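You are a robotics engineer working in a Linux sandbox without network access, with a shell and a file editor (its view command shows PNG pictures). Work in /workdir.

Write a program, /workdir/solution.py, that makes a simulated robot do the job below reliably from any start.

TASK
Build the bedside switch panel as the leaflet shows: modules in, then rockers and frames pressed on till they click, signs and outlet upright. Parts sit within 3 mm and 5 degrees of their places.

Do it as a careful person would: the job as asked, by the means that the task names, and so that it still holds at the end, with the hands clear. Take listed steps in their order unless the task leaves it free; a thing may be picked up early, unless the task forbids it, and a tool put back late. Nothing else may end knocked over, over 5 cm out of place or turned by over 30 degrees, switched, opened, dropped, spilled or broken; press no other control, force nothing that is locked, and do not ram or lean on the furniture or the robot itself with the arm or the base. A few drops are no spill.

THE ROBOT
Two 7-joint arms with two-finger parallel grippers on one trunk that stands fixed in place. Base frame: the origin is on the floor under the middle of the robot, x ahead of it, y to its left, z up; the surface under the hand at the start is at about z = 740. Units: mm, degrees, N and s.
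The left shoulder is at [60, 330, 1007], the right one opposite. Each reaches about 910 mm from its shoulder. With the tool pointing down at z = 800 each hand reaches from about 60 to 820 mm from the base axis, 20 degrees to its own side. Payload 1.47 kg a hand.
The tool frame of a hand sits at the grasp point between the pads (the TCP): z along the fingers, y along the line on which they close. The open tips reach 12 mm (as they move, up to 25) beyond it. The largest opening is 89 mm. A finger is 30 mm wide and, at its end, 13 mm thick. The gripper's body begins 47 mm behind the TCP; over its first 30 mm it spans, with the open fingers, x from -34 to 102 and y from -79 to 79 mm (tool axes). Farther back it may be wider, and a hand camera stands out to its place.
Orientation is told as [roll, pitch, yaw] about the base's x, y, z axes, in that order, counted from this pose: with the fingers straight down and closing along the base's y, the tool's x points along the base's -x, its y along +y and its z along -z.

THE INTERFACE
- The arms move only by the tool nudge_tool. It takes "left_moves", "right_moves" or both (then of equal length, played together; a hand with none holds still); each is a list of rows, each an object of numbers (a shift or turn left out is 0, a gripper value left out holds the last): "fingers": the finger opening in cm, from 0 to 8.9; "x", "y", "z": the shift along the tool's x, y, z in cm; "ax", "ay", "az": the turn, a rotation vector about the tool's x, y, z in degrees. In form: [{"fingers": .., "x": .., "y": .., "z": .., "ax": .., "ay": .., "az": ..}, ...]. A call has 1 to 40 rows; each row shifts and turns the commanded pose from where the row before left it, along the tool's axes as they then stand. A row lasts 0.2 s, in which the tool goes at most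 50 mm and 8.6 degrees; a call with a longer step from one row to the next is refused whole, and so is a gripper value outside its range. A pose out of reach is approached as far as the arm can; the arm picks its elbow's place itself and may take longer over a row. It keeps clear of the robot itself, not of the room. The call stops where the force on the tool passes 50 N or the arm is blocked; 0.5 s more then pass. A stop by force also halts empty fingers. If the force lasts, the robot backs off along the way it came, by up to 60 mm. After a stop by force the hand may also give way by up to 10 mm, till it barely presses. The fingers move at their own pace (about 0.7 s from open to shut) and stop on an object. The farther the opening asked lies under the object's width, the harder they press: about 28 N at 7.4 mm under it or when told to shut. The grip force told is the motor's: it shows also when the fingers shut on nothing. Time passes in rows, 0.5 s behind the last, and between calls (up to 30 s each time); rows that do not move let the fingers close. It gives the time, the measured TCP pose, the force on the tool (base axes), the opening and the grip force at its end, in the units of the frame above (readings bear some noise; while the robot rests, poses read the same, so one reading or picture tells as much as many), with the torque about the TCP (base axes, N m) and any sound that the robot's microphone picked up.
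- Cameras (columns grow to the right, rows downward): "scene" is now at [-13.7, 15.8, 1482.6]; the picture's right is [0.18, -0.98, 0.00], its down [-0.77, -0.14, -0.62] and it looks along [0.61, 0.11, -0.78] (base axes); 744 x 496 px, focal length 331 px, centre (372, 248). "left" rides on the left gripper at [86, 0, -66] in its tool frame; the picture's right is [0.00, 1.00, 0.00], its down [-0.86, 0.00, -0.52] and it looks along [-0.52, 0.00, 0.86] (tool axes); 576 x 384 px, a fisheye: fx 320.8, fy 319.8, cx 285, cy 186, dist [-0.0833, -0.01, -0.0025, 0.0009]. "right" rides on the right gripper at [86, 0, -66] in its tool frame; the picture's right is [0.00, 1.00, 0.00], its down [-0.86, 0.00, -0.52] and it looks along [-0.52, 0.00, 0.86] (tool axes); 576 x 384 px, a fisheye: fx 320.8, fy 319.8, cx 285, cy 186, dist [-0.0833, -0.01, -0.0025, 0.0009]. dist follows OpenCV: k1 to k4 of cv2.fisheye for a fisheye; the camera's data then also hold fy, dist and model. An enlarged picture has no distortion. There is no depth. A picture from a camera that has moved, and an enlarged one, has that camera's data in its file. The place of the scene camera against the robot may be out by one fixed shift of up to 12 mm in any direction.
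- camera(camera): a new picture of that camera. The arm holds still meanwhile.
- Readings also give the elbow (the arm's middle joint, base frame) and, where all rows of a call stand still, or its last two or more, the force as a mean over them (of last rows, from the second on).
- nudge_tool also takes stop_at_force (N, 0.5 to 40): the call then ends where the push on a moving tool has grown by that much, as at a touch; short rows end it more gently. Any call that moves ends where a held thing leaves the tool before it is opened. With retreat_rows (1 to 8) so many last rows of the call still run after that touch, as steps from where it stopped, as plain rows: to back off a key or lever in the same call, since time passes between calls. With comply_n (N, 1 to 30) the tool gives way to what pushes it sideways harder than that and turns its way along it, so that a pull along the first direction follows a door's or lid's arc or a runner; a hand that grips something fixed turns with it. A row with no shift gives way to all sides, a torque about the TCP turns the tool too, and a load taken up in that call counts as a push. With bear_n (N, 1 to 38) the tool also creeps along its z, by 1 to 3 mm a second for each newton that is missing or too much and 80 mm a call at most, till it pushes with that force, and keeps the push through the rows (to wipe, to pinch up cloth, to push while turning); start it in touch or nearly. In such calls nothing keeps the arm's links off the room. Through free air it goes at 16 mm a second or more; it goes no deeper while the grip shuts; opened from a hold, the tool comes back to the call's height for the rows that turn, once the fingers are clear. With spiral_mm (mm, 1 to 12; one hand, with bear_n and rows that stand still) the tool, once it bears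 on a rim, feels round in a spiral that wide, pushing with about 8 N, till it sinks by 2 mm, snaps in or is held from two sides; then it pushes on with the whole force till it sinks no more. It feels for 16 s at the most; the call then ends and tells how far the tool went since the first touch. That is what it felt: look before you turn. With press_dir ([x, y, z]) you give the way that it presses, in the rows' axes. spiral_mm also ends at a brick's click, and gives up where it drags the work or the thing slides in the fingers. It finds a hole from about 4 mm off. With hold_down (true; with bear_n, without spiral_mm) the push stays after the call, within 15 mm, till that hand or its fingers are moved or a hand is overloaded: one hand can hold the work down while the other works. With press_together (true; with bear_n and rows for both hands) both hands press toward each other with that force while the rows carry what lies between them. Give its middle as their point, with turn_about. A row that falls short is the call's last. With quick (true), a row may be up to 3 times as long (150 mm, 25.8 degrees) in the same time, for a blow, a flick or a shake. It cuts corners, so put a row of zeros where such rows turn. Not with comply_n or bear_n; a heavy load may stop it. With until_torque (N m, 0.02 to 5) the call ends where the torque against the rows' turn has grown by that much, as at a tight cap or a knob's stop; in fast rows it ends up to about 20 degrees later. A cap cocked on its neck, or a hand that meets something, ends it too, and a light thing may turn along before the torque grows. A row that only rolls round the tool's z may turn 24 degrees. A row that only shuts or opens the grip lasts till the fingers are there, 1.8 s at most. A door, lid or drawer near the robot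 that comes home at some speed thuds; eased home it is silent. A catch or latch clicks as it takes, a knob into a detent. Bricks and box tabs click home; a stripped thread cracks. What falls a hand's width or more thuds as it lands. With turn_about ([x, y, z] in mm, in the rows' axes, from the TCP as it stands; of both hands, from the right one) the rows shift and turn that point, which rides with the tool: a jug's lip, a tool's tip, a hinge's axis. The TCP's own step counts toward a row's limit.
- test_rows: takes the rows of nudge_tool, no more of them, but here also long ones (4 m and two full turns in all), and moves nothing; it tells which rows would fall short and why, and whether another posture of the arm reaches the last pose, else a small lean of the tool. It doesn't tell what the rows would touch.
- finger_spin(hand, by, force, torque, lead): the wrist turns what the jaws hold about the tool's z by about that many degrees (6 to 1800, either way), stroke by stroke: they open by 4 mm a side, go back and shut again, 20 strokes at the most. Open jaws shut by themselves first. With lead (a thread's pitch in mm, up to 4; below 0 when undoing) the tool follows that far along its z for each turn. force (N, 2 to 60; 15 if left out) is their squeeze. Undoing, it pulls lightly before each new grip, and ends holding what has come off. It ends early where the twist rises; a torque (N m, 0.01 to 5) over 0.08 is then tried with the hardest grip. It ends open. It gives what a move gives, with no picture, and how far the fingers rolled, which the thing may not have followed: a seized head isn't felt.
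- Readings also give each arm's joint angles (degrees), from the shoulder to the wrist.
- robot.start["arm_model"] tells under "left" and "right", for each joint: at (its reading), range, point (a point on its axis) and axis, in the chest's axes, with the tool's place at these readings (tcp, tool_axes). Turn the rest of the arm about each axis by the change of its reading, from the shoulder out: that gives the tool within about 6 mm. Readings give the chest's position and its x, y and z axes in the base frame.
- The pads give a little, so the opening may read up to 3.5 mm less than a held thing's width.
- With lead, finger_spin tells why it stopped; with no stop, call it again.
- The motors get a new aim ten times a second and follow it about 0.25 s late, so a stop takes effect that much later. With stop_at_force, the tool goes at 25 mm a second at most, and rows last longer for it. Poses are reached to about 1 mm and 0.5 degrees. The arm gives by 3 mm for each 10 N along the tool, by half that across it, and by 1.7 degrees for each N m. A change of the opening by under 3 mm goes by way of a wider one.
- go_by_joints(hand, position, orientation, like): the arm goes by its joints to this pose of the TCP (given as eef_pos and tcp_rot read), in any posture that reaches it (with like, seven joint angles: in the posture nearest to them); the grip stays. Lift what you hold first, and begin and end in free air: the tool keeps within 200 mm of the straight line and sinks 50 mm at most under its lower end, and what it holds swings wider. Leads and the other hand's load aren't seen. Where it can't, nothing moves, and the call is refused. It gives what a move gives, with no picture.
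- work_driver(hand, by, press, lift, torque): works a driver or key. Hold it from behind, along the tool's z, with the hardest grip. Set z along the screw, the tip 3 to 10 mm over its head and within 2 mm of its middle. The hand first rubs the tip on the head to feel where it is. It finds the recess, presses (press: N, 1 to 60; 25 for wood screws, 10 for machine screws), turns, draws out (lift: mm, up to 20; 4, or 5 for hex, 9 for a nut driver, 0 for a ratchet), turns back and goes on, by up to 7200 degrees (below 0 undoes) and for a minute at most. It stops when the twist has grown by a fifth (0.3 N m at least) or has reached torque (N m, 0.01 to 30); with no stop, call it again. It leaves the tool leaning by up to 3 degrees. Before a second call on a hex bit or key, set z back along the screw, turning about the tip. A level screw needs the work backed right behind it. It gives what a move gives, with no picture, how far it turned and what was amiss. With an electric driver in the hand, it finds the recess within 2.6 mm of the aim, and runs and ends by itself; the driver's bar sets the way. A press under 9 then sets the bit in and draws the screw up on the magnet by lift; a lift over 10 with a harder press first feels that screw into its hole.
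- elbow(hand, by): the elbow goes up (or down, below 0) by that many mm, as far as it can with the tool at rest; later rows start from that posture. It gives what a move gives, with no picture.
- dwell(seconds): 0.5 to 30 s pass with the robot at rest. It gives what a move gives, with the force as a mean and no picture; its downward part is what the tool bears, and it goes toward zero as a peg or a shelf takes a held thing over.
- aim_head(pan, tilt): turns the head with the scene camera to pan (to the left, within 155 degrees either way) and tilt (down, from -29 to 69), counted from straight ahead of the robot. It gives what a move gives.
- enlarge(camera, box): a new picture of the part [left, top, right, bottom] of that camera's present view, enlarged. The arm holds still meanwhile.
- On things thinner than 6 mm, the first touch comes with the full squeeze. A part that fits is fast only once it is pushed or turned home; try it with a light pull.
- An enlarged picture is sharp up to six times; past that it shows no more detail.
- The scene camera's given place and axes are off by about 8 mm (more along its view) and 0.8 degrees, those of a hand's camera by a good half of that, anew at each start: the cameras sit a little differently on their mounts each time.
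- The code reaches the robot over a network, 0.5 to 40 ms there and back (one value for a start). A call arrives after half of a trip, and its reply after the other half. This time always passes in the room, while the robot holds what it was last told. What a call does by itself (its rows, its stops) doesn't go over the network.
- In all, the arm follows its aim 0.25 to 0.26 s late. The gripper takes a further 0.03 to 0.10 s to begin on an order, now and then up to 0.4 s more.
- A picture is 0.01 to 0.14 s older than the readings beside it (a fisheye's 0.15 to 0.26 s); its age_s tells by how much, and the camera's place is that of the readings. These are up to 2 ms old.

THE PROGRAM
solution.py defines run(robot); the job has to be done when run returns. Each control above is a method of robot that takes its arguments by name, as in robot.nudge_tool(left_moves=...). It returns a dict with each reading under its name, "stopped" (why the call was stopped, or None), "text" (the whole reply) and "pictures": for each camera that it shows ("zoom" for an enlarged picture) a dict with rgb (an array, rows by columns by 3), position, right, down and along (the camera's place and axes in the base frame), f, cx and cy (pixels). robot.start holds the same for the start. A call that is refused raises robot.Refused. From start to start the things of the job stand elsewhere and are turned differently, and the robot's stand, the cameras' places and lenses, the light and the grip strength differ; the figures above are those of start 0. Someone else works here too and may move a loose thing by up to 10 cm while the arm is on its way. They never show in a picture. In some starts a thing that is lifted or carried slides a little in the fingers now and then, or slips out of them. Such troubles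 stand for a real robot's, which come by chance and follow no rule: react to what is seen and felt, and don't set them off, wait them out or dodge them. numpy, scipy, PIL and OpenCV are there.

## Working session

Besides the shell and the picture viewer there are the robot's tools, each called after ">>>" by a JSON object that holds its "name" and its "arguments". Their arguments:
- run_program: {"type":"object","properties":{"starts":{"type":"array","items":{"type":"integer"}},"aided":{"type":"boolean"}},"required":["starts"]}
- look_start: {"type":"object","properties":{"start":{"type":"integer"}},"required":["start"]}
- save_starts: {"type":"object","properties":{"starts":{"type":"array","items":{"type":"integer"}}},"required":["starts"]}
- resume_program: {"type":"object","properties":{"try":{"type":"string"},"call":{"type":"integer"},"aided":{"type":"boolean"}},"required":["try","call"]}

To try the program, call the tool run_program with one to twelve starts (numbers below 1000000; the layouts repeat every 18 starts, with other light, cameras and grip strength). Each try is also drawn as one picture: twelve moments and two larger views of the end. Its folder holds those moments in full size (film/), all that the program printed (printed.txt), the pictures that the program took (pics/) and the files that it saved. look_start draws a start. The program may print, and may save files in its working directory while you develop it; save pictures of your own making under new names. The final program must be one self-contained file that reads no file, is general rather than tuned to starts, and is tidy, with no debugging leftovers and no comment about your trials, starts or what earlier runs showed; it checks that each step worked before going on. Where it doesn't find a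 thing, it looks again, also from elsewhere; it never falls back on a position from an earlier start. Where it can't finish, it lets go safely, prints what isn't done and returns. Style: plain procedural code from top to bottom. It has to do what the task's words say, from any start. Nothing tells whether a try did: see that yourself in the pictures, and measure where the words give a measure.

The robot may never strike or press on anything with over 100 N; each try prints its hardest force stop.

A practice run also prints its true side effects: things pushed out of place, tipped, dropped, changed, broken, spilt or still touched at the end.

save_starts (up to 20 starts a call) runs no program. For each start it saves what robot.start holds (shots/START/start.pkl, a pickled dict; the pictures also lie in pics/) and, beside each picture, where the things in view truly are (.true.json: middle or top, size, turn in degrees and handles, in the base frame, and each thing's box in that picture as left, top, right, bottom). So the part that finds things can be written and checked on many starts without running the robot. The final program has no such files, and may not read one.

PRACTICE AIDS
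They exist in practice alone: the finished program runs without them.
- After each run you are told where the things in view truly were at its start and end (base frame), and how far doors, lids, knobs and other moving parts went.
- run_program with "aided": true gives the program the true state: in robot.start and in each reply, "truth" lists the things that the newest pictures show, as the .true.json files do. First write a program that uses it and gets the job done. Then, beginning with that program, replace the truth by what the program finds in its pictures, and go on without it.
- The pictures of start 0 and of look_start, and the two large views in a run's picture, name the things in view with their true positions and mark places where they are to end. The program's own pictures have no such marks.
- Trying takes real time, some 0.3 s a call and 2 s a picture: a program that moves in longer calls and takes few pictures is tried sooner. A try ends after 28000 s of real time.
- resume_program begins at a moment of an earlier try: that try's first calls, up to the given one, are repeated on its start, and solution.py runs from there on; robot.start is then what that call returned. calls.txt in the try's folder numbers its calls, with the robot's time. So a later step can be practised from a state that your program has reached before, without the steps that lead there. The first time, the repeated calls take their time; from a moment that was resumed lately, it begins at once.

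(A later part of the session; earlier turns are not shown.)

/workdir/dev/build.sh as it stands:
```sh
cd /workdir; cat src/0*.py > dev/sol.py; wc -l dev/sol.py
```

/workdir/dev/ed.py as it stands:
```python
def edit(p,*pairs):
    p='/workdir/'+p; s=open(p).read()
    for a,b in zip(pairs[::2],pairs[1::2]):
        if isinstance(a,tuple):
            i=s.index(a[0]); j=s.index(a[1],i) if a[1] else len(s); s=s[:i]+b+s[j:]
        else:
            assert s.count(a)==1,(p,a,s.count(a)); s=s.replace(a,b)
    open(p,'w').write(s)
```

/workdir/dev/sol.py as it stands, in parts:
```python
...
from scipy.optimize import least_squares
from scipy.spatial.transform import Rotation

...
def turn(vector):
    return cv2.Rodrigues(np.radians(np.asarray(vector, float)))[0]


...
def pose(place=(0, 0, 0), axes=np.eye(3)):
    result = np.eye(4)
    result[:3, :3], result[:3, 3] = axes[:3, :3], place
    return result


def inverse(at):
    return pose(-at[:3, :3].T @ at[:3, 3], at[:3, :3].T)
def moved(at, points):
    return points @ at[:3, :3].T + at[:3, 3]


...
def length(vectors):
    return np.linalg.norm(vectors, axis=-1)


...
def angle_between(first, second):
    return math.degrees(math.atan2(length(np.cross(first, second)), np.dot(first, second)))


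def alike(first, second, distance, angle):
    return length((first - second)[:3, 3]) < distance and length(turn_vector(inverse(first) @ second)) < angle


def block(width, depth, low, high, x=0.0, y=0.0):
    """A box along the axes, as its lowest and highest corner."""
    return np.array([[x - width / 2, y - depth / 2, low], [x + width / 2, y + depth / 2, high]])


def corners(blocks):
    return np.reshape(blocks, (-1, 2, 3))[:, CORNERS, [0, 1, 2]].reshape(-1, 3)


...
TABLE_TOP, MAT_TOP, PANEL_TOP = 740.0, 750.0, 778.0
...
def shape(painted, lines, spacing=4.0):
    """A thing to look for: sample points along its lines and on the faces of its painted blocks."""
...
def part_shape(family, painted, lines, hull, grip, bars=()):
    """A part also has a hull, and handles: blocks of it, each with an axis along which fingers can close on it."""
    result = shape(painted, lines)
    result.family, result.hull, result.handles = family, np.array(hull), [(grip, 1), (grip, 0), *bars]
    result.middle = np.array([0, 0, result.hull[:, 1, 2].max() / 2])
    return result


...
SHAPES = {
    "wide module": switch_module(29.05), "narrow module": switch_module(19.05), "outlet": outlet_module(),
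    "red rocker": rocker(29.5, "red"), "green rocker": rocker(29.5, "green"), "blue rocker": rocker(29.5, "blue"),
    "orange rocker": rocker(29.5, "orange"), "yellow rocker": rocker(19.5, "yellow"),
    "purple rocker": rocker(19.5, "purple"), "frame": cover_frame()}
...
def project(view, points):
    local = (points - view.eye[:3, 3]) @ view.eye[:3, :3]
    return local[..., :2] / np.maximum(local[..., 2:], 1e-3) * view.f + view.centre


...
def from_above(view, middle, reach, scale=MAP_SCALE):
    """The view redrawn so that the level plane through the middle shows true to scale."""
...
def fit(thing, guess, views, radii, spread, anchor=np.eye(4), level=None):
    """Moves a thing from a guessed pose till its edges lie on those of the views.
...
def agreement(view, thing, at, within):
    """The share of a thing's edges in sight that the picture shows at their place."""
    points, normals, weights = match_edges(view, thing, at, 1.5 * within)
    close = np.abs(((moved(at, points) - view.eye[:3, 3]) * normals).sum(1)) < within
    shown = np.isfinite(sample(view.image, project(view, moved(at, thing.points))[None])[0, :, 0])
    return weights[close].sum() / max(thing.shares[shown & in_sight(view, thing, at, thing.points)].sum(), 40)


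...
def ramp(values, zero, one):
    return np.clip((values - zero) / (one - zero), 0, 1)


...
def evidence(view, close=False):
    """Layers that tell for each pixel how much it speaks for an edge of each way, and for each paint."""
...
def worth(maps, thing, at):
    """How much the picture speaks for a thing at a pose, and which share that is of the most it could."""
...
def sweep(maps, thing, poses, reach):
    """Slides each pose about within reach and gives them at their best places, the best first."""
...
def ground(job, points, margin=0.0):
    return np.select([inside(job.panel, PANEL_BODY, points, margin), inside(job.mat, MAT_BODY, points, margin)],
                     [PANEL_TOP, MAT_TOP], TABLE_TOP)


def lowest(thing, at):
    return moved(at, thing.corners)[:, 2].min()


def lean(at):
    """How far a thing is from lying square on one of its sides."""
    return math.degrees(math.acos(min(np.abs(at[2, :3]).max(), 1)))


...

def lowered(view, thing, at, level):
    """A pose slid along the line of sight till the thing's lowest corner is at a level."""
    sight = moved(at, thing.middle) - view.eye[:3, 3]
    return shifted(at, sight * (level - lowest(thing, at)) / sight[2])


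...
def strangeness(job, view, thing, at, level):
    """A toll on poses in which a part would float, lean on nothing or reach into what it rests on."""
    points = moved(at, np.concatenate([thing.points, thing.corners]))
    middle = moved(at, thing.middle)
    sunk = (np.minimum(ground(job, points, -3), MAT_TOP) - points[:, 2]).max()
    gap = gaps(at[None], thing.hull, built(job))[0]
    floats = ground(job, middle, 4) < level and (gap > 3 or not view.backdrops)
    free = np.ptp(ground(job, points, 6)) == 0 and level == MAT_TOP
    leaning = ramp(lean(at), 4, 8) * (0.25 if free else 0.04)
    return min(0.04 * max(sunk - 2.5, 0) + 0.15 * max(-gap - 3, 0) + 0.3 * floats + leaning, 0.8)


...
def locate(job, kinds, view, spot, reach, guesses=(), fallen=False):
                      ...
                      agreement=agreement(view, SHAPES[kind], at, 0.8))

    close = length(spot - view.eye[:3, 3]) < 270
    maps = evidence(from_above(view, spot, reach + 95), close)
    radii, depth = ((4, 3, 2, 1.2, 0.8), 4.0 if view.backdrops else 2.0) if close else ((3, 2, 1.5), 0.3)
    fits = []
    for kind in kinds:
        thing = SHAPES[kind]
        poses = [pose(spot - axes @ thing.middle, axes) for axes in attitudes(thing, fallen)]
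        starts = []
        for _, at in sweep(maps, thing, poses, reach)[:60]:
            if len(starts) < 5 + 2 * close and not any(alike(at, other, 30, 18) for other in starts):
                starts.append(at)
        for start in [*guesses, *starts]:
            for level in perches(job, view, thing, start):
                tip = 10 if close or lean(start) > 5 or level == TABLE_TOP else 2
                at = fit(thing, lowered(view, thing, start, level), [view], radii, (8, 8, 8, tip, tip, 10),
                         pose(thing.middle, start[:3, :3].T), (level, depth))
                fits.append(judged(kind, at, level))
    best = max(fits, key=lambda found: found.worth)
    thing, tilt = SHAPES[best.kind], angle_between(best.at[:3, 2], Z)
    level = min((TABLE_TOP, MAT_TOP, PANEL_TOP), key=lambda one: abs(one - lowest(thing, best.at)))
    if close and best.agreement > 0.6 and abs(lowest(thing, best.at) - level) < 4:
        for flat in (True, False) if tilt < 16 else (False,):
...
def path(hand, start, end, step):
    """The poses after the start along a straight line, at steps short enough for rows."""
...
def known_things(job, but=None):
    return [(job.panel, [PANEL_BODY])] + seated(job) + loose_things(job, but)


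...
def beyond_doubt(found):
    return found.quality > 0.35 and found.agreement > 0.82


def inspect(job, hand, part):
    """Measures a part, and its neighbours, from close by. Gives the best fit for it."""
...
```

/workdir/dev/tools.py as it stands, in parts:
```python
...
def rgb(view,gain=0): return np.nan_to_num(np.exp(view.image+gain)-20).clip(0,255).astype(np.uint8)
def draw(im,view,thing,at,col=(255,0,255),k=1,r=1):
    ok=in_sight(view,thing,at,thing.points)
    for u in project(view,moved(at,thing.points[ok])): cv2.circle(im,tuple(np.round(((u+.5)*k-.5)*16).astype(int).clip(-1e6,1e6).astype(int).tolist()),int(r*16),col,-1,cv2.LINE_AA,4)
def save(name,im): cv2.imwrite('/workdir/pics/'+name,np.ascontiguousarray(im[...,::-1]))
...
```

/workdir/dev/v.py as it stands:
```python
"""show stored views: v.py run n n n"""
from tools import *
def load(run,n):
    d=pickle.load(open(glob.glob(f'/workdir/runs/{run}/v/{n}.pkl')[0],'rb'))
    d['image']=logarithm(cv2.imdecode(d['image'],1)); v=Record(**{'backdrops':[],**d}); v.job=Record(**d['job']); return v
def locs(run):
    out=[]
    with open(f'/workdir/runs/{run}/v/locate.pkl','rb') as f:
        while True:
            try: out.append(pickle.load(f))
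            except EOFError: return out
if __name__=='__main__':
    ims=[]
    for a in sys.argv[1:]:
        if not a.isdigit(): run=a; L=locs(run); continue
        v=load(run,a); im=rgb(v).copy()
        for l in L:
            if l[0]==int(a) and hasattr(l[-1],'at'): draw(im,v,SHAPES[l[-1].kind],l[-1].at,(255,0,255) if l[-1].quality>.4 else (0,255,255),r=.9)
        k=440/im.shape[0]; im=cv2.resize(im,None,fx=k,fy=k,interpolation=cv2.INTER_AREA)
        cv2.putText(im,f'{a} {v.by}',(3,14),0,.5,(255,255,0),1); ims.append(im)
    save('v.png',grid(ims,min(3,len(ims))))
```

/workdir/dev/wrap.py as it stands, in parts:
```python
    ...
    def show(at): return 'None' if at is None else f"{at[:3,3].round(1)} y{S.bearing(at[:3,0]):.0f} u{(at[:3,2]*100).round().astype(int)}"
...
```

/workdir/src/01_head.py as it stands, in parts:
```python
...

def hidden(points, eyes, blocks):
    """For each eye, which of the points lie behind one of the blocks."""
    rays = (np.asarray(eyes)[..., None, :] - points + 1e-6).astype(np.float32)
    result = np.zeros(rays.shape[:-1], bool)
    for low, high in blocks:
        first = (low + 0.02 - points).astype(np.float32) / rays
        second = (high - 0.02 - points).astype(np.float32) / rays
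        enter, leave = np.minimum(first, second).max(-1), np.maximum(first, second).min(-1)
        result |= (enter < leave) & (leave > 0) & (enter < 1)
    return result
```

View /workdir/pics/v.png

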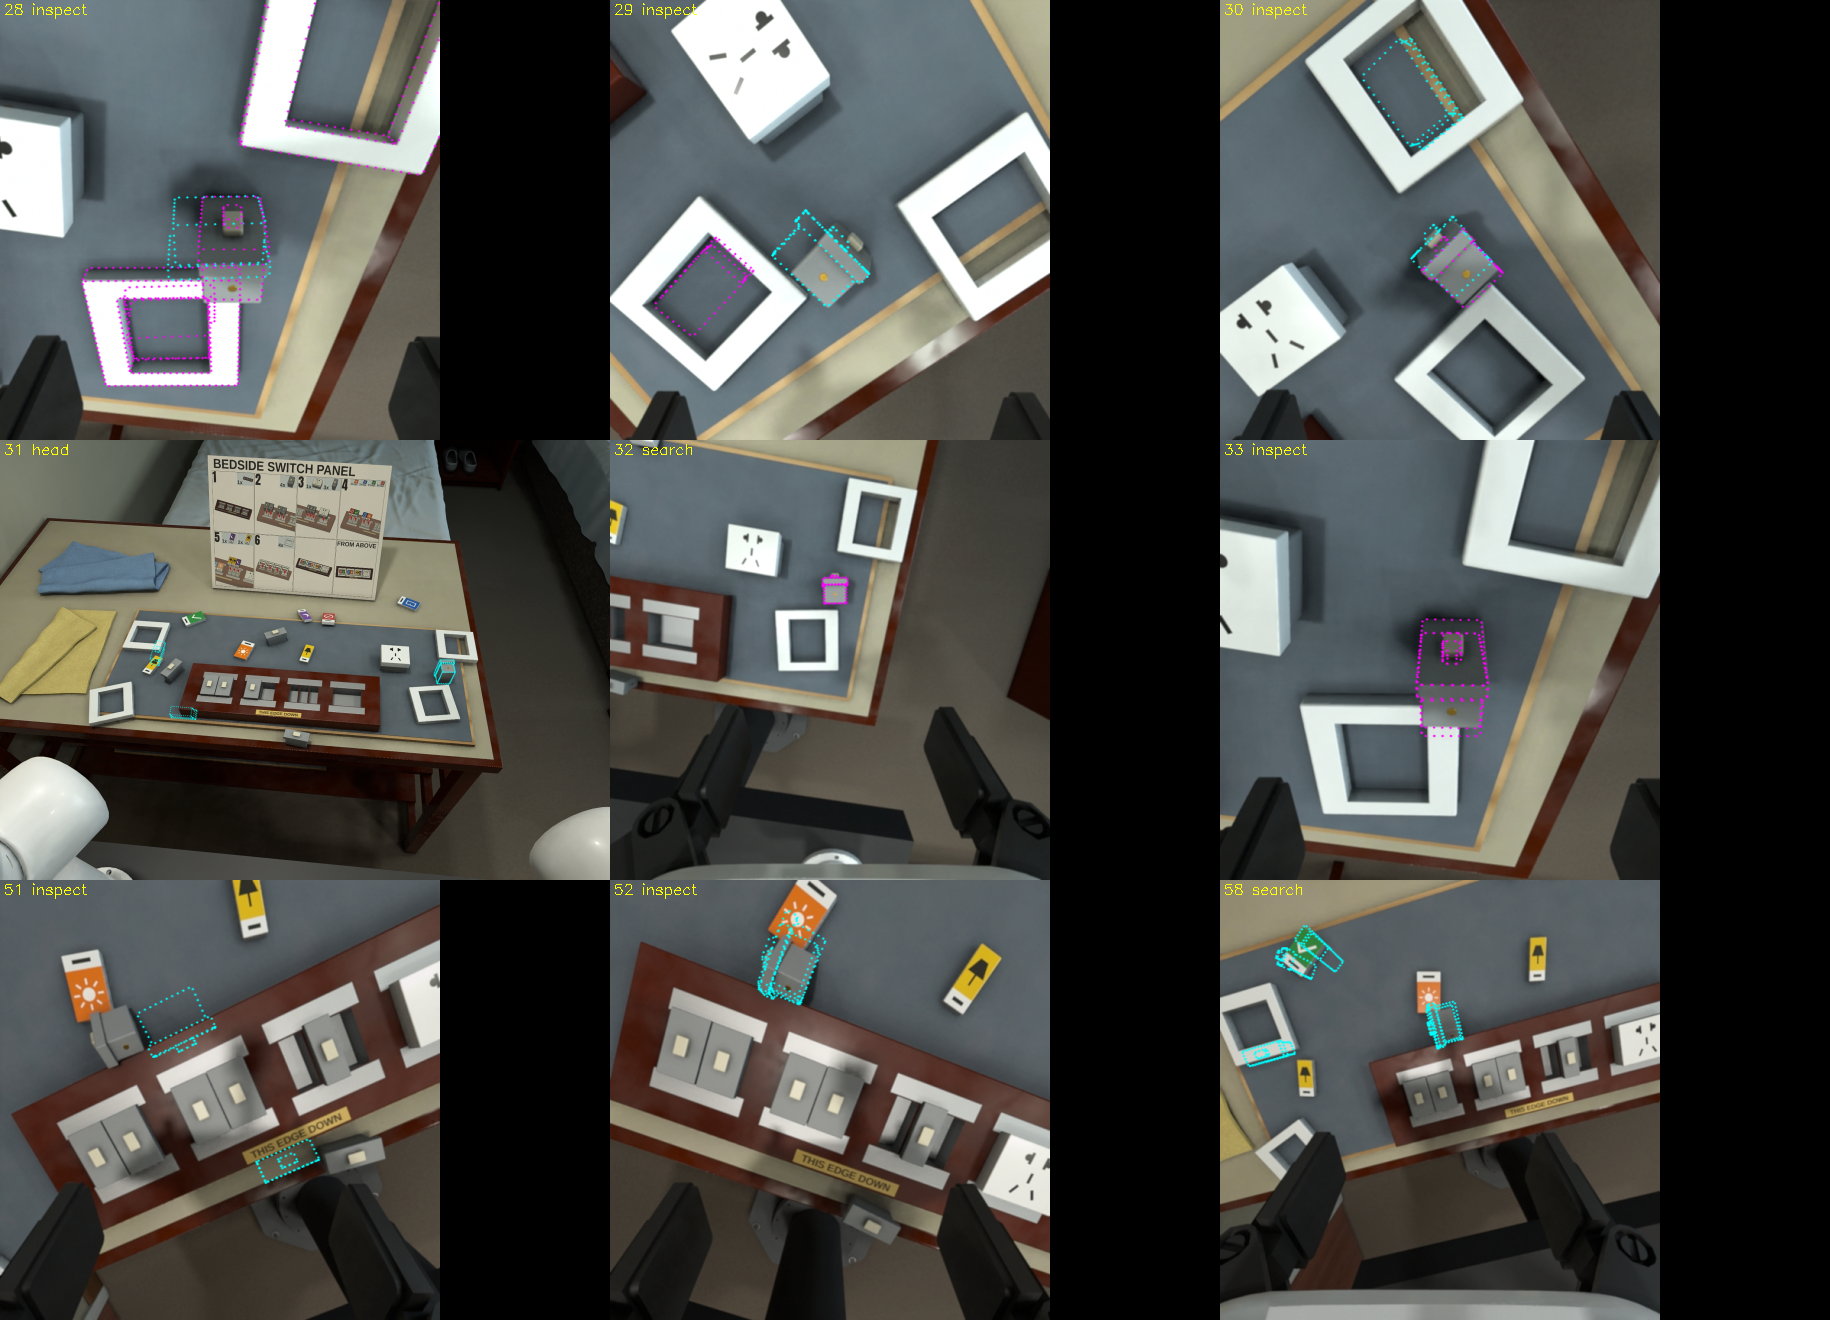

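```bash
cd /workdir/dev; cat > t38.py <<'EOF'
from v import *
import sol
def brute(run,n,kind,xy):
    v=load(run,n); job=v.job; thing=SHAPES[kind]
    part=min(job.loose,key=lambda p:length(moved(p.at,SHAPES[p.kind].middle)-v.spot)) if v.by=='inspect' else None
    v.screens=v.screens[:1]+known_things(job,part)
    spot=np.array([*xy,772.]); maps=evidence(from_above(v,spot,120),True)
    ups=[(a,b) for a in range(0,181,15) for b in (range(0,180,20) if 0<a<180 else [0])]
    poses=[pose(spot-ax@thing.middle,ax) for a,b in ups for y in range(0,360,10) for ax in [turn(Z*y)@turn(X*a)@turn(Z*b)]]
    res=[]; starts=[]
    for s,at in sweep(maps,thing,poses,25)[:300]:
        if len(starts)<40 and not any(alike(at,o,8,14) for o in starts): starts.append(at)
    for k,st in enumerate(starts):
        at=fit(thing,lowered(v,thing,st,750),[v],(4,3,2,1.2,.8),(8,8,8,10,10,10),pose(thing.middle,st[:3,:3].T),(750,2))
        res.append((*worth(maps,thing,at),agreement(v,thing,at,.8),k,at))
    res.sort(key=lambda r:-r[0])
    print(n)
    for r in res[:4]: print('  w%.0f q%.2f a%.2f k%d'%r[:4],show(r[4]),'up in part',r[4][2,:3].round(2),'low',lowest(thing,r[4]).round(1))
    im=rgb(v,.3).copy(); c=project(v,moved(res[0][4],thing.middle)); raw=im.copy(); v.screens=[]; draw(im,v,thing,res[0][4],r=.7)
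    r=int(v.f*45/length(spot-v.eye[:3,3])); cut=lambda i:cv2.resize(cv2.getRectSubPix(i,(2*r,2*r),tuple(c)),(300,300),interpolation=cv2.INTER_CUBIC)
    return np.vstack([cut(raw),cut(im)])
if __name__=='__main__':
    save('v.png',np.hstack([brute('023_start1',n,'wide module',(550,-251)) for n in (28,29,30)]+[brute('023_start1',n,'narrow module',(559,180)) for n in (51,52,58)]))
EOF
python3 t38.py
```

```text
28
  w136 q0.66 a0.95 k7 [ 553.5 -251.6  769.3] yaw 100.5 up [0.97 0.18 0.17] up in part [-0.    0.99  0.17] low 748.9
  w134 q0.62 a0.90 k3 [ 553.3 -250.8  769.2] yaw 99.0 up [0.97 0.15 0.17] up in part [0.   0.99 0.17] low 748.8
  w122 q0.56 a0.92 k17 [ 556.5 -250.7  772.4] yaw 99.2 up [0.97 0.16 0.18] up in part [0.   0.98 0.18] low 752.1
  w102 q0.41 a0.63 k5 [ 583.9 -245.1  790.2] yaw -77.1 up [-0.66 -0.23 -0.72] up in part [ 0.11  0.69 -0.72] low 750.7
29
  w116 q0.44 a0.71 k15 [ 548.5 -248.3  768.5] yaw 89.5 up [ 0.98  0.18 -0.03] up in part [ 0.98  0.17 -0.03] low 749.1
  w106 q0.57 a0.54 k29 [ 541.3 -254.1  788. ] yaw 99.9 up [ 0.79  0.08 -0.61] up in part [-0.08  0.79 -0.61] low 749.6
  w98 q0.32 a0.50 k10 [ 547.7 -259.   784.1] yaw 75.4 up [ 0.97 -0.07 -0.23] up in part [ 0.6   0.77 -0.23] low 749.9
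  w90 q0.32 a0.51 k30 [ 546.5 -248.5  774.3] yaw 45.3 up [ 0.97  0.12 -0.22] up in part [ 0.96  0.16 -0.22] low 749.9
30
  w142 q0.65 a0.93 k3 [ 554.8 -250.9  772.1] yaw 98.2 up [0.98 0.14 0.16] up in part [-0.    0.99  0.16] low 751.6
  w96 q0.37 a0.69 k31 [ 546.4 -243.2  780.8] yaw -71.5 up [ 0.97  0.22 -0.13] up in part [ 0.61 -0.78 -0.13] low 749.1
  w95 q0.52 a0.57 k29 [ 540.8 -252.9  788.5] yaw 98.3 up [ 0.75  0.16 -0.64] up in part [ 0.07  0.76 -0.64] low 749.8
  w86 q0.34 a0.54 k26 [ 572.9 -239.5  775.7] yaw -131.9 up [-0.97 -0.11 -0.22] up in part [ 0.96  0.19 -0.22] low 750.8
51
  w135 q0.68 a0.91 k0 [559.4 169.8 770.7] yaw -10.7 up [0.05 0.99 0.14] up in part [ 0.7  -0.7   0.14] low 750.1
  w115 q0.66 a0.88 k1 [558.6 169.5 770.5] yaw -16.6 up [0.07 0.97 0.22] up in part [ 0.68 -0.7   0.22] low 750.5
  w103 q0.56 a0.68 k5 [555.9 171.6 763.8] yaw -32.0 up [0.09 0.98 0.15] up in part [ 0.95 -0.28  0.15] low 750.3
  w82 q0.46 a0.62 k3 [556.7 173.  760.8] yaw -160.3 up [0.13 0.99 0.04] up in part [1.   0.08 0.04] low 750.3
52
  w150 q0.79 a1.00 k4 [558.5 169.4 771.5] yaw -11.7 up [0.05 0.99 0.15] up in part [ 0.69 -0.71  0.15] low 751.2
  w148 q0.78 a1.00 k0 [558.9 169.6 771. ] yaw -10.7 up [0.05 0.99 0.14] up in part [ 0.69 -0.71  0.14] low 750.4
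  w102 q0.53 a0.60 k5 [558.1 169.8 769.3] yaw -170.5 up [0.07 0.99 0.15] up in part [0.84 0.53 0.15] low 751.5
  w101 q0.59 a0.69 k3 [551.9 170.3 768.5] yaw -16.2 up [0.03 0.99 0.15] up in part [ 0.86 -0.49  0.15] low 751.3
58
  w126 q0.59 a0.83 k15 [558.7 170.3 771. ] yaw -10.4 up [0.05 0.99 0.15] up in part [ 0.67 -0.72  0.15] low 750.3
  w122 q0.57 a0.82 k0 [558.8 170.2 771.3] yaw -9.4 up [0.04 0.99 0.14] up in part [ 0.67 -0.73  0.14] low 750.3
  w120 q0.55 a0.75 k11 [560.6 170.2 769.8] yaw -9.8 up [0.01 0.99 0.14] up in part [ 0.76 -0.63  0.14] low 750.3
  w115 q0.52 a0.76 k10 [560.4 170.3 769.8] yaw -10.7 up [0.01 0.99 0.15] up in part [ 0.76 -0.63  0.15] low 750.4
```

View /workdir/pics/v.png

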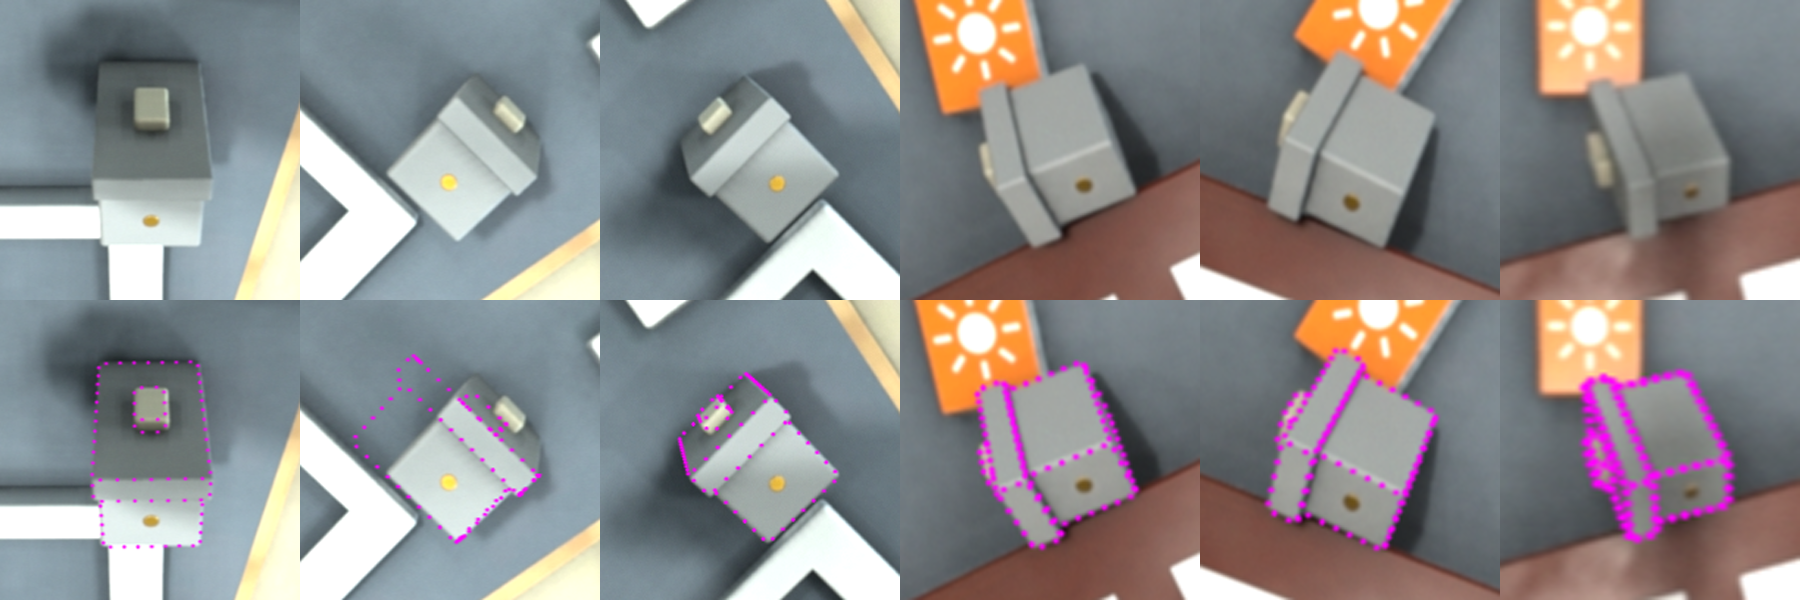

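```bash
cd /workdir/dev; cat > t39.py <<'EOF'
"""regression on the fallen-part views of injected runs: t39.py out.pkl half"""
from v import *
import sol,os,re
cv2.setNumThreads(1)
def cases():
    for run in sorted(os.path.basename(p) for p in glob.glob('/workdir/runs/02[3-9]_start*')+glob.glob('/workdir/runs/03*_start*') if os.path.exists(p+'/v')):
        log=open(f'/workdir/runs/{run}/log.txt').read()
        doubts=set(map(int,re.findall(r'NOTE doubt .* v (\d+)',log)))
        for n in sorted(int(os.path.basename(p)[:-4]) for p in glob.glob(f'/workdir/runs/{run}/v/[0-9]*.pkl')):
            d=pickle.load(open(f'/workdir/runs/{run}/v/{n}.pkl','rb'))
            if d['by']!='inspect': continue
            part=min(d['job']['loose'],key=lambda p:length(moved(p.at,SHAPES[p.kind].middle)-d['spot']))
            if part.fallen or n in doubts: yield run,n
def redo(run,n):
    v=load(run,n); job=v.job; job.readings={}
    part=min(job.loose,key=lambda p:length(moved(p.at,SHAPES[p.kind].middle)-v.spot))
    for p in job.loose: p.sure=True
    sol.hand_view=lambda *a:v
    t=time.process_time(); r=sol.inspect(job,v.hand,part); r.dt=time.process_time()-t; r.fallen=part.fallen; return r
if __name__=='__main__':
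    if not os.path.exists('/tmp/cases.pkl'): pickle.dump(list(cases()),open('/tmp/cases.pkl','wb'))
    C=pickle.load(open('/tmp/cases.pkl','rb')); h=int(sys.argv[2])
    if h<0: print(len(C)); sys.exit()
    pickle.dump({c:redo(*c) for c in C[h::2]},open(f'/tmp/{sys.argv[1]}{h}.pkl','wb'))
EOF
cat > t40.py <<'EOF'
"""compare: t40.py a b"""
from v import *
A,B=({**pickle.load(open(f'/tmp/{n}0.pkl','rb')),**pickle.load(open(f'/tmp/{n}1.pkl','rb'))} for n in sys.argv[1:3])
mid=lambda r:moved(r.at,SHAPES[r.kind].middle)
f=lambda r:f"{mid(r).round().astype(int)} u{(r.at[2,:3]*100).round().astype(int)} w{r.worth:.0f} q{r.quality:.2f} a{r.agreement:.2f}{'*' if beyond_doubt(r) else ' '}"
print('sure',sum(map(beyond_doubt,A.values())),sum(map(beyond_doubt,B.values())),'of',len(A),'time',np.mean([r.dt for r in A.values()]).round(1),np.mean([r.dt for r in B.values()]).round(1))
for c in sorted(A):
    a,b=A[c],B[c]
    if not(beyond_doubt(a) and beyond_doubt(b) and length(mid(a)-mid(b))<3): print(c[0][4:],c[1],b.kind,'F'*b.fallen,f(a),'|',f(b))
EOF
export OMP_NUM_THREADS=1; rm -f /tmp/cases.pkl; python3 t39.py x -1; (python3 t39.py old 0 & python3 t39.py old 1; wait); echo done
```

```text
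108
done
```

```bash
cd /workdir/dev; cp sol.py sol_024.py; python3 - <<'EOF'
from ed import edit
edit('src/01_head.py','from scipy.spatial.transform import Rotation','from scipy.spatial import ConvexHull\nfrom scipy.spatial.transform import Rotation',
'def block(','''def turn_between(first, second):
    """The shortest turn, as a vector, that takes one direction to another."""
    axis = np.cross(first, second) + 1e-9
    return axis / length(axis) * angle_between(first, second)


def distinct(poses, count, distance, angle):
    """The first so many poses that are not like an earlier one."""
    chosen = []
    for at in poses:
        if len(chosen) < count and not any(alike(at, other, distance, angle) for other in chosen):
            chosen.append(at)
    return chosen


def block(''')
edit('src/02_models.py','''    """A part also has a hull, and handles: blocks of it, each with an axis along which fingers can close on it."""
''','''    """A part also has a hull; handles, which are blocks of it with an axis along which fingers can close on them;
    and rests, which are the directions in it that point up as it lies on level ground."""
''','''    return result


def switch_module''','''    result.rests = -np.unique(ConvexHull(corners(hull)).equations[:, :3].round(2), axis=0)
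    return result


def switch_module''')
edit('src/04_find.py',('def lean(at):','def lowered('),'''def lean(thing, at):
    """How far a thing is from resting on level ground by itself."""
    return min(angle_between(at[2, :3], up) for up in thing.rests)


def usual_tips(thing, fallen):
    """The ways in which a part mostly rests: upright, leaning, on a side and, after a fall, on an end or its face."""
    leans = [Y * angle for angle in (-38, -19, 19, 38)] + [X * angle for angle in (-17, 17)]
    if thing.family == "frame":
        return [Z * 0, X * 10, X * -10, Y * 10, Y * -10]
    if thing.family == "rocker":
        return [Z * 0, Y * 180, Y * 90, Y * -90] + leans + [X * 90, X * -90, X * 45, X * -45] * fallen
    others = [Y * 87, Y * -87, X * 80, X * -80, Y * 165, Y * -165, Y * 50, Y * -50, X * 45, X * -45]
    if thing.family == "outlet":
        return [Z * 0] + leans[1:3] + leans[4:] + others * fallen
    return [Z * 0, Y * 87, Y * 72] + leans[1:3] + leans[4:] + others[2::2] * fallen


def all_tips(thing):
    """Tips at even steps that bring every side of a part up, but for those that look the same."""
    heights = np.linspace(1, -1, 150)
    around = np.arange(150) * 2.39996
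    ups = np.c_[np.c_[np.cos(around), np.sin(around)] * np.sqrt(1 - heights ** 2)[:, None], heights]
    ups = ups[{"module": ups[:, 1] >= 0, "frame": ups[:, 2] > 0.6}.get(thing.family, slice(None))]
    return [turn_between(up, Z) for up in np.concatenate([ups, thing.rests[thing.rests[:, 2] > 0.6 - 2 * (thing.family != "frame")]])]


def attitudes(thing, tips):
    return [turn(Z * yaw) @ turn(tip) for tip in tips
            for yaw in range(0, 180 if thing.family == "frame" or thing.family == "module" and length(tip) < 20 else 360,
                             6 if thing.family == "frame" else 10)]


def likely_poses(maps, thing, spot, reach, fallen, count):
    """The best few poses of a part within reach of a spot. One that fell is tried in every attitude where it may be."""
    def swept(middle, tips, reach):
        return sweep(maps, thing, [pose(middle - axes @ thing.middle, axes) for axes in attitudes(thing, tips)], reach)

    ranked = swept(spot, usual_tips(thing, fallen), reach)
    result = distinct([at for _, at in ranked[:60]], count, 30, 18)
    if fallen:
        for place in distinct([pose(moved(at, thing.middle)) for _, at in ranked], 1 + reach // 30, 25, 360):
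            result += distinct([at for _, at in swept(place[:3, 3], all_tips(thing), 16)[:60]], count, 10, 14)
    return result


''',
'''    free = np.ptp(ground(job, points, 6)) == 0 and level == MAT_TOP
    leaning = ramp(lean(at), 4, 8) * (0.25 if free else 0.04)
''','''    free = np.ptp(ground(job, points, 6)) == 0 and level == MAT_TOP
    leaning = ramp(lean(thing, at), 4, 8) * (0.25 if free else 0.04)
''',
('        poses = [pose(spot - axes @ thing.middle, axes) for axes in attitudes(thing, fallen)]','            for level in perches'),
'''        for start in [*guesses, *likely_poses(maps, thing, spot, reach, fallen, 5 + 2 * close)]:
''','close or lean(start) > 5 or','close or np.abs(start[2, :3]).max() < 0.996 or')
EOF
sh build.sh; python3 -c "
from tools import *
for k in ('wide module','narrow module','outlet','red rocker','frame'): print(k,len(SHAPES[k].rests),len(all_tips(SHAPES[k])),len(attitudes(SHAPES[k],all_tips(SHAPES[k]))))
print(SHAPES['wide module'].rests)"; export OMP_NUM_THREADS=1; (timeout 570 python3 t39.py new 0 & timeout 570 python3 t39.py new 1; wait); python3 t40.py old new
```

```text
1845 dev/sol.py
wide module 14 90 3168
narrow module 14 90 3168
outlet 10 160 5760
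red rocker 6 156 5616
frame 6 31 930
[[ 1.   -0.    0.06]
 [ 1.    0.    0.  ]
 [ 0.38 -0.   -0.93]
 [-0.    1.    0.  ]
 [ 0.    0.99  0.16]
 [ 0.    0.24 -0.97]
 [-0.   -0.    1.  ]
 [-0.   -0.   -1.  ]
 [ 0.   -0.24 -0.97]
 [-0.   -0.99  0.16]
 [-0.   -1.   -0.  ]
 [-0.38 -0.   -0.93]
 [-1.    0.    0.06]
 [-1.    0.    0.  ]]Traceback (most recent call last):
  File "/workdir/dev/t40.py", line 3, in <module>
    A,B=({**pickle.load(open(f'/tmp/{n}0.pkl','rb')),**pickle.load(open(f'/tmp/{n}1.pkl','rb'))} for n in sys.argv[1:3])
    ^^^
  File "/workdir/dev/t40.py", line 3, in <genexpr>
    A,B=({**pickle.load(open(f'/tmp/{n}0.pkl','rb')),**pickle.load(open(f'/tmp/{n}1.pkl','rb'))} for n in sys.argv[1:3])
                        ~~~~^^^^^^^^^^^^^^^^^^^^^^^
FileNotFoundError: [Errno 2] No such file or directory: '/tmp/new0.pkl'
```

```bash
cd /workdir/dev; export OMP_NUM_THREADS=1; python3 -c "
from t39 import *
import cProfile,pstats
C=pickle.load(open('/tmp/cases.pkl','rb'))
p=cProfile.Profile(); p.enable()
for c in [('023_start1',51),('023_start1',28),C[-5]]: r=redo(*c); print(c,r.kind,r.dt,r.quality,r.agreement)
p.disable(); pstats.Stats(p).sort_stats('cumtime').print_stats(22)" | cut -c1-150 | grep -v '^$'
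```

```text
('023_start1', 51) narrow module 24.619290571 0.6932140588034568 0.9093095821447946
('023_start1', 28) wide module 8.086091192000001 0.6334772815648074 0.94692821413731
('023_start6', 126) orange rocker 32.413049345999994 0.6622167409219957 0.8351962922573608
         7951025 function calls in 65.884 seconds
   Ordered by: cumulative time
   List reduced from 299 to 22 due to restriction <22>
   ncalls  tottime  percall  cumtime  percall filename:lineno(function)
        3    0.000    0.000   65.884   21.961 /workdir/dev/t39.py:14(redo)
        3    0.007    0.002   65.826   21.942 /workdir/dev/sol.py:1062(inspect)
        6    0.012    0.002   65.813   10.969 /workdir/dev/sol.py:632(locate)
        7    0.044    0.006   39.814    5.688 /workdir/dev/sol.py:580(likely_poses)
       21    0.303    0.014   39.145    1.864 /workdir/dev/sol.py:582(swept)
       21   11.888    0.566   36.186    1.723 /workdir/dev/sol.py:482(sweep)
    34910    7.625    0.000   21.422    0.001 /workdir/dev/sol.py:105(hidden)
      292    0.739    0.003   17.002    0.058 /workdir/dev/sol.py:346(fit)
      313    1.926    0.006   15.889    0.051 /workdir/dev/sol.py:458(probes)
     1748    1.353    0.001   15.355    0.009 /workdir/dev/sol.py:314(match_edges)
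   357635   13.880    0.000   13.880    0.000 {method 'reduce' of 'numpy.ufunc' objects}
     2042    0.504    0.000   12.992    0.006 /workdir/dev/sol.py:305(in_sight)
   181212    0.272    0.000    7.380    0.000 {method 'max' of 'numpy.ndarray' objects}
      292    0.008    0.000    6.748    0.023 /workdir/dev/sol.py:634(judged)
   126613    0.154    0.000    6.571    0.000 {method 'min' of 'numpy.ndarray' objects}
      292    0.021    0.000    4.471    0.015 /workdir/dev/sol.py:381(agreement)
   208801    1.018    0.000    2.629    0.000 /workdir/dev/sol.py:36(pose)
     4700    2.607    0.001    2.607    0.001 /workdir/dev/sol.py:247(project)
```

```bash
cd /workdir/dev; python3 - <<'EOF'
from ed import edit
edit('src/01_head.py',('def hidden(',None),'''def hidden(points, eyes, blocks):
    """For each eye, which of the points lie behind one of the blocks."""
    points = np.ascontiguousarray(points.T[:, None], np.float32)
    paces = 1 / (np.ascontiguousarray(np.reshape(eyes, (-1, 3)).T[..., None], np.float32) - points + 1e-6)
    result = np.zeros(paces.shape[1:], bool)
    for low, high in np.asarray(blocks, np.float32)[..., None, None]:
        first, second = (low + 0.02 - points) * paces, (high - 0.02 - points) * paces
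        enter, leave = np.minimum(first, second).max(0), np.maximum(first, second).min(0)
        result |= (enter < leave) & (leave > 0) & (enter < 1)
    return result if np.ndim(eyes) > 1 else result[0]
''')
edit('src/04_find.py','np.linspace(1, -1, 150)','np.linspace(1, -1, 100)','np.arange(150)','np.arange(100)')
EOF
sh build.sh;  export OMP_NUM_THREADS=1; python3 -c "
from t39 import *
import cProfile,pstats
C=pickle.load(open('/tmp/cases.pkl','rb'))
p=cProfile.Profile(); p.enable()
for c in [('023_start1',51),('023_start1',28),C[-5]]: r=redo(*c); print(c,r.kind,r.dt,r.quality,r.agreement)
p.disable(); pstats.Stats(p).sort_stats('cumtime').print_stats(16)" | cut -c1-150 | grep -v '^$'
```

```text
1845 dev/sol.py
('023_start1', 51) narrow module 15.290901822999999 0.6922345410854026 0.9133774267085574
('023_start1', 28) wide module 4.784363782 0.6334772815648074 0.94692821413731
('023_start6', 126) orange rocker 16.15125819 0.6668351139358691 0.8831033196568445
         6948312 function calls in 36.277 seconds
   Ordered by: cumulative time
   List reduced from 299 to 16 due to restriction <16>
   ncalls  tottime  percall  cumtime  percall filename:lineno(function)
        3    0.000    0.000   36.277   12.092 /workdir/dev/t39.py:14(redo)
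        3    0.007    0.002   36.232   12.077 /workdir/dev/sol.py:1062(inspect)
        6    0.010    0.002   36.220    6.037 /workdir/dev/sol.py:632(locate)
        7    0.023    0.003   17.388    2.484 /workdir/dev/sol.py:580(likely_poses)
       21    0.159    0.008   16.985    0.809 /workdir/dev/sol.py:582(swept)
       21    6.779    0.323   15.415    0.734 /workdir/dev/sol.py:482(sweep)
      296    0.590    0.002   12.336    0.042 /workdir/dev/sol.py:346(fit)
     1772    1.102    0.001   10.736    0.006 /workdir/dev/sol.py:314(match_edges)
     2070    0.407    0.000    8.466    0.004 /workdir/dev/sol.py:305(in_sight)
    35299    5.554    0.000    7.518    0.000 /workdir/dev/sol.py:105(hidden)
      296    0.007    0.000    4.739    0.016 /workdir/dev/sol.py:634(judged)
      317    1.057    0.003    3.830    0.012 /workdir/dev/sol.py:458(probes)
      296    0.015    0.000    3.015    0.010 /workdir/dev/sol.py:381(agreement)
   342706    2.041    0.000    2.041    0.000 {method 'reduce' of 'numpy.ufunc' objects}
```

```bash
cd /workdir/dev; export OMP_NUM_THREADS=1; (python3 t39.py new 0 & python3 t39.py new 1; wait); python3 t40.py old new
```

```text
Still running in the background as job /tmp/bash_jobs.1000/07887fed8a3a (pid 7192).
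```

```bash
cat /tmp/bash_jobs.1000/07887fed8a3a/stdout /tmp/bash_jobs.1000/07887fed8a3a/stderr
```

```text
sure 44 68 of 108 time 6.3 17.1
start1 24 wide module F [618   6 767] u[  -2   -2 -100] w243 q0.73 a0.81  | [618   6 767] u[   2    2 -100] w243 q0.73 a0.81 
start1 28 wide module  [ 574 -248  774] u[  -1 -100    0] w96 q0.43 a0.71  | [ 570 -248  773] u[ 0 99 16] w136 q0.63 a0.95*
start1 29 wide module  [ 565 -243  767] u[-100    7   -3] w109 q0.37 a0.53  | [ 572 -248  773] u[  1 -98  17] w140 q0.56 a0.95*
start1 30 wide module  [ 565 -250  775] u[ -2 100  -6] w73 q0.46 a0.79  | [ 572 -249  774] u[  0 -98  19] w137 q0.62 a0.91*
start1 33 wide module  [ 570 -248  773] u[  0 -99  16] w88 q0.46 a0.74  | [ 571 -248  773] u[-1 99 17] w135 q0.66 a0.91*
start1 51 narrow module F [404 104 759] u[-39   3  92] w62 q0.31 a0.54  | [560 186 774] u[-69  70  21] w130 q0.69 a0.91*
start1 52 narrow module F [564 190 761] u[-100    3   -5] w75 q0.35 a0.51  | [560 186 773] u[-69  71  14] w144 q0.69 a0.99*
start1 54 narrow module F [401  31 758] u[-28  -1  96] w76 q0.36 a0.52  | [473  65 789] u[  8  59 -81] w83 q0.34 a0.67 
start1 55 narrow module F [412  71 796] u[ 23   4 -97] w66 q0.50 a0.69  | [479  65 792] u[  3  28 -96] w91 q0.36 a0.70 
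start1 56 narrow module F [406  63 750] u[100   0  -3] w66 q0.41 a0.55  | [358  54 767] u[-71  51 -49] w81 q0.28 a0.51 
start1 67 narrow module F [482  37 802] u[-98  -1  18] w49 q0.20 a0.55  | [419  67 801] u[ 32  36 -88] w67 q0.44 a0.68 
start1 68 narrow module F [480  56 795] u[76  5 64] w46 q0.17 a0.47  | [421 -30 805] u[ 61  76 -24] w81 q0.34 a0.60 
start1 69 narrow module F [560 184 787] u[99  5 14] w67 q0.34 a0.58  | [560 186 773] u[-70  70  15] w127 q0.80 a1.00*
start1 70 narrow module F [478  56 797] u[-27  -1 -96] w34 q0.13 a0.44  | [557 186 774] u[ -9 -98  16] w86 q0.47 a0.78 
start1 71 narrow module F [ 409 -125  759] u[42 -2 91] w31 q0.17 a0.40  | [ 406 -134  768] u[ 36  12 -93] w79 q0.38 a0.59 
start1 72 narrow module F [ 431 -128  789] u[-99   5  12] w40 q0.14 a0.41  | [417  40 801] u[ 28  39 -88] w80 q0.43 a0.63 
start1 73 narrow module F [446 292 789] u[-100   -1   -9] w33 q0.20 a0.23  | [560 186 773] u[-69  71  15] w121 q0.57 a0.93*
start1 74 narrow module F [447 291 788] u[-100   -2    4] w48 q0.31 a0.22  | [405 263 768] u[ 24   6 -97] w94 q0.44 a0.44 
start1 83 narrow module  [610  48 765] u[-90  -5  43] w42 q0.28 a0.50  | [558 -23 767] u[-58  -5 -81] w55 q0.29 a0.35 
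start1 84 wide module  [555  39 768] u[ 25  -2 -97] w59 q0.32 a0.61  | [585  23 768] u[-33  -5 -94] w80 q0.31 a0.29 
start1 85 narrow module  [561  81 761] u[-100    6   -2] w61 q0.22 a0.30  | [487  56 797] u[-66  13 -74] w49 q0.17 a0.64 
start1 96 narrow module F [481  56 795] u[-78   2  62] w45 q0.17 a0.44  | [419  68 800] u[ 32  31 -89] w67 q0.43 a0.68 
start1 97 narrow module F [422   5 792] u[-93   0  37] w64 q0.47 a0.34  | [421 -31 805] u[ 68  69 -24] w80 q0.33 a0.60 
start1 98 narrow module F [425 -68 791] u[-95   2  30] w67 q0.53 a0.28  | [408 -77 774] u[-33  43 -84] w83 q0.41 a0.65 
start1 99 narrow module F [409   9 759] u[50 -3 87] w30 q0.20 a0.36  | [ 406 -145  771] u[ 27  15 -95] w104 q0.46 a0.58 
start1 100 narrow module F [563 188 762] u[-98  -3  18] w81 q0.53 a0.68  | [559 186 773] u[-70  70  15] w127 q0.80 a1.00*
start1 101 narrow module F [569 183 760] u[100  -2  -4] w72 q0.34 a0.56  | [559 186 773] u[-68  72  15] w128 q0.64 a0.89*
start1 102 narrow module F [564 185 761] u[-100    6    3] w117 q0.55 a0.69  | [559 187 773] u[-69  71  15] w164 q0.64 a0.95*
start1 103 narrow module F [425 246 793] u[-87   0  49] w37 q0.33 a0.32  | [559 186 773] u[-69  71  15] w126 q0.59 a0.92*
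start1 104 narrow module F [409 306 759] u[46 -1 89] w25 q0.13 a0.32  | [408 319 775] u[ 26  39 -88] w92 q0.45 a0.59 
start1 115 narrow module F [478  62 794] u[ 22  -5 -97] w45 q0.19 a0.44  | [417  88 795] u[ 29   4 -96] w74 q0.51 a0.85*
start1 116 narrow module F [409 131 759] u[48 -2 88] w32 q0.20 a0.39  | [405 113 768] u[ 27  47 -84] w74 q0.41 a0.54 
start1 117 narrow module F [563 188 762] u[-98  -6  18] w76 q0.50 a0.68  | [560 186 773] u[-70  70  15] w126 q0.80 a1.00*
start1 118 narrow module F [572 191 760] u[100  -3  -6] w37 q0.21 a0.53  | [559 186 773] u[-69  70  15] w131 q0.64 a0.93*
start1 119 narrow module F [561 185 762] u[-99  10   3] w99 q0.57 a0.69  | [559 186 773] u[-69  71  15] w161 q0.64 a0.97*
start1 120 narrow module F [425 -70 791] u[-95   0  30] w74 q0.59 a0.31  | [408 -79 774] u[-32  41 -85] w86 q0.43 a0.64 
start1 121 narrow module F [409  -4 759] u[49 -1 87] w41 q0.27 a0.39  | [ 405 -139  769] u[-25  12 -96] w109 q0.44 a0.51 
start1 122 narrow module F [425 244 794] u[-84  -3  55] w38 q0.32 a0.34  | [559 186 773] u[-69  71  15] w126 q0.59 a0.91*
start1 123 narrow module F [409 201 750] u[-99   0  13] w29 q0.32 a0.51  | [405 262 768] u[ 24   6 -97] w99 q0.46 a0.44 
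start1 129 narrow module  [441 437 763] u[-95   2  30] w51 q0.30 a0.58  | [441 430 767] u[  -6    6 -100] w95 q0.38 a0.60 
start1 130 narrow module  [464 384 768] u[ 24   3 -97] w52 q0.34 a0.44  | [430 436 767] u[ 67  -7 -74] w65 q0.28 a0.48 
start4 11 wide module  [552  91 767] u[-21   1 -98] w46 q0.24 a0.33  | [506 191 767] u[  0   0 100] w121 q0.67 a0.93*
start4 12 wide module  [549 103 765] u[-99   0  13] w73 q0.34 a0.60  | [583 145 759] u[  4 -27 -96] w98 q0.35 a0.40 
start4 33 wide module F [376  22 795] u[  0   0 100] w180 q0.59 a0.83* | [376  22 795] u[  0   0 100] w186 q0.61 a0.80 
start4 35 wide module F [342 -89 796] u[  7   0 100] w75 q0.25 a0.43  | [442  -1 768] u[  0   6 100] w220 q0.67 a0.82*
start4 36 wide module F [323 -12 808] u[-19  -8 -98] w49 q0.28 a0.55  | [443  -1 767] u[  0   0 100] w203 q0.63 a0.78 
start4 54 narrow module F [366 -29 792] u[-97  22   7] w148 q0.51 a0.76  | [366 -29 792] u[-97  22   7] w148 q0.51 a0.76 
start4 117 frame F [323  50 799] u[  3  -3 100] w316 q0.43 a0.69  | [323  50 799] u[  3  -3 100] w316 q0.43 a0.69 
start4 118 frame F [321  49 800] u[  0  -1 100] w482 q0.65 a0.81  | [321  49 800] u[  0  -1 100] w482 q0.65 a0.81 
start4 127 frame F [ 321 -290  782] u[ 3 18 98] w199 q0.27 a0.44  | [ 320 -286  773] u[40 -2 91] w443 q0.64 a0.79 
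start4 128 frame F [ 320 -286  783] u[  1  -3 100] w200 q0.26 a0.49  | [ 320 -286  773] u[41 -2 91] w460 q0.75 a0.90*
start4 130 frame  [ 318 -288  783] u[  1  -3 100] w320 q0.42 a0.56  | [ 320 -288  776] u[39  8 92] w367 q0.57 a0.66 
start4 131 frame  [ 320 -287  786] u[ -1   0 100] w250 q0.34 a0.49  | [ 320 -286  773] u[39 -2 92] w400 q0.62 a0.73 
start5 50 narrow module F [276  69 791] u[-93   0  36] w49 q0.45 a0.52  | [256  25 765] u[ 34  44 -83] w60 q0.44 a0.68 
start5 51 narrow module F [336  67 796] u[-29  14 -95] w51 q0.21 a0.57  | [268  65 796] u[ 36   5 -93] w75 q0.36 a0.81 
start5 64 narrow module F [248  21 758] u[-85  -5  52] w49 q0.17 a0.49  | [255  10 759] u[-29  -1  96] w69 q0.49 a0.69 
start5 65 narrow module F [332  36 804] u[-99  -8  -8] w39 q0.24 a0.50  | [269  92 800] u[ 28  33 -90] w68 q0.49 a0.88*
start5 69 narrow module F [415  61 767] u[-16   1 -99] w37 q0.20 a0.56  | [421  57 773] u[ 0 99 16] w119 q0.76 a0.96*
start5 70 narrow module F [335  36 801] u[99  5 14] w46 q0.17 a0.51  | [421  57 773] u[  0 -99  17] w119 q0.75 a0.95*
start5 99 orange rocker F [375  96 783] u[   0    4 -100] w140 q0.53 a0.79  | [375  96 783] u[   0    4 -100] w140 q0.53 a0.79 
start5 102 orange rocker F [369 100 779] u[ -3   0 100] w126 q0.56 a0.96* | [370 100 782] u[  0   0 100] w142 q0.51 a0.95*
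start6 14 wide module F [331  90 794] u[-76  -4  65] w120 q0.39 a0.73  | [330  91 785] u[-73   1  68] w185 q0.61 a0.95*
start6 45 outlet F [ 312 -288  777] u[-3 61 79] w107 q0.28 a0.43  | [ 417 -206  789] u[ 79 -57  22] w182 q0.40 a0.53 
start6 46 outlet F [ 351 -200  803] u[ 24   0 -97] w60 q0.17 a0.36  | [ 304 -290  790] u[78 47 42] w166 q0.40 a0.55 
start6 49 outlet F [ 421 -232  768] u[  0   0 100] w248 q0.59 a0.68  | [ 421 -232  768] u[  0   0 100] w346 q0.79 a0.92*
start6 100 green rocker F [463  52 757] u[ -2  12 -99] w125 q0.58 a0.73  | [465  52 755] u[  -3    2 -100] w197 q0.75 a0.74 
start6 126 orange rocker F [404 -22 786] u[  6 -27  96] w164 q0.63 a0.84* | [405 -22 782] u[ -8 -17  98] w177 q0.67 a0.88*
```

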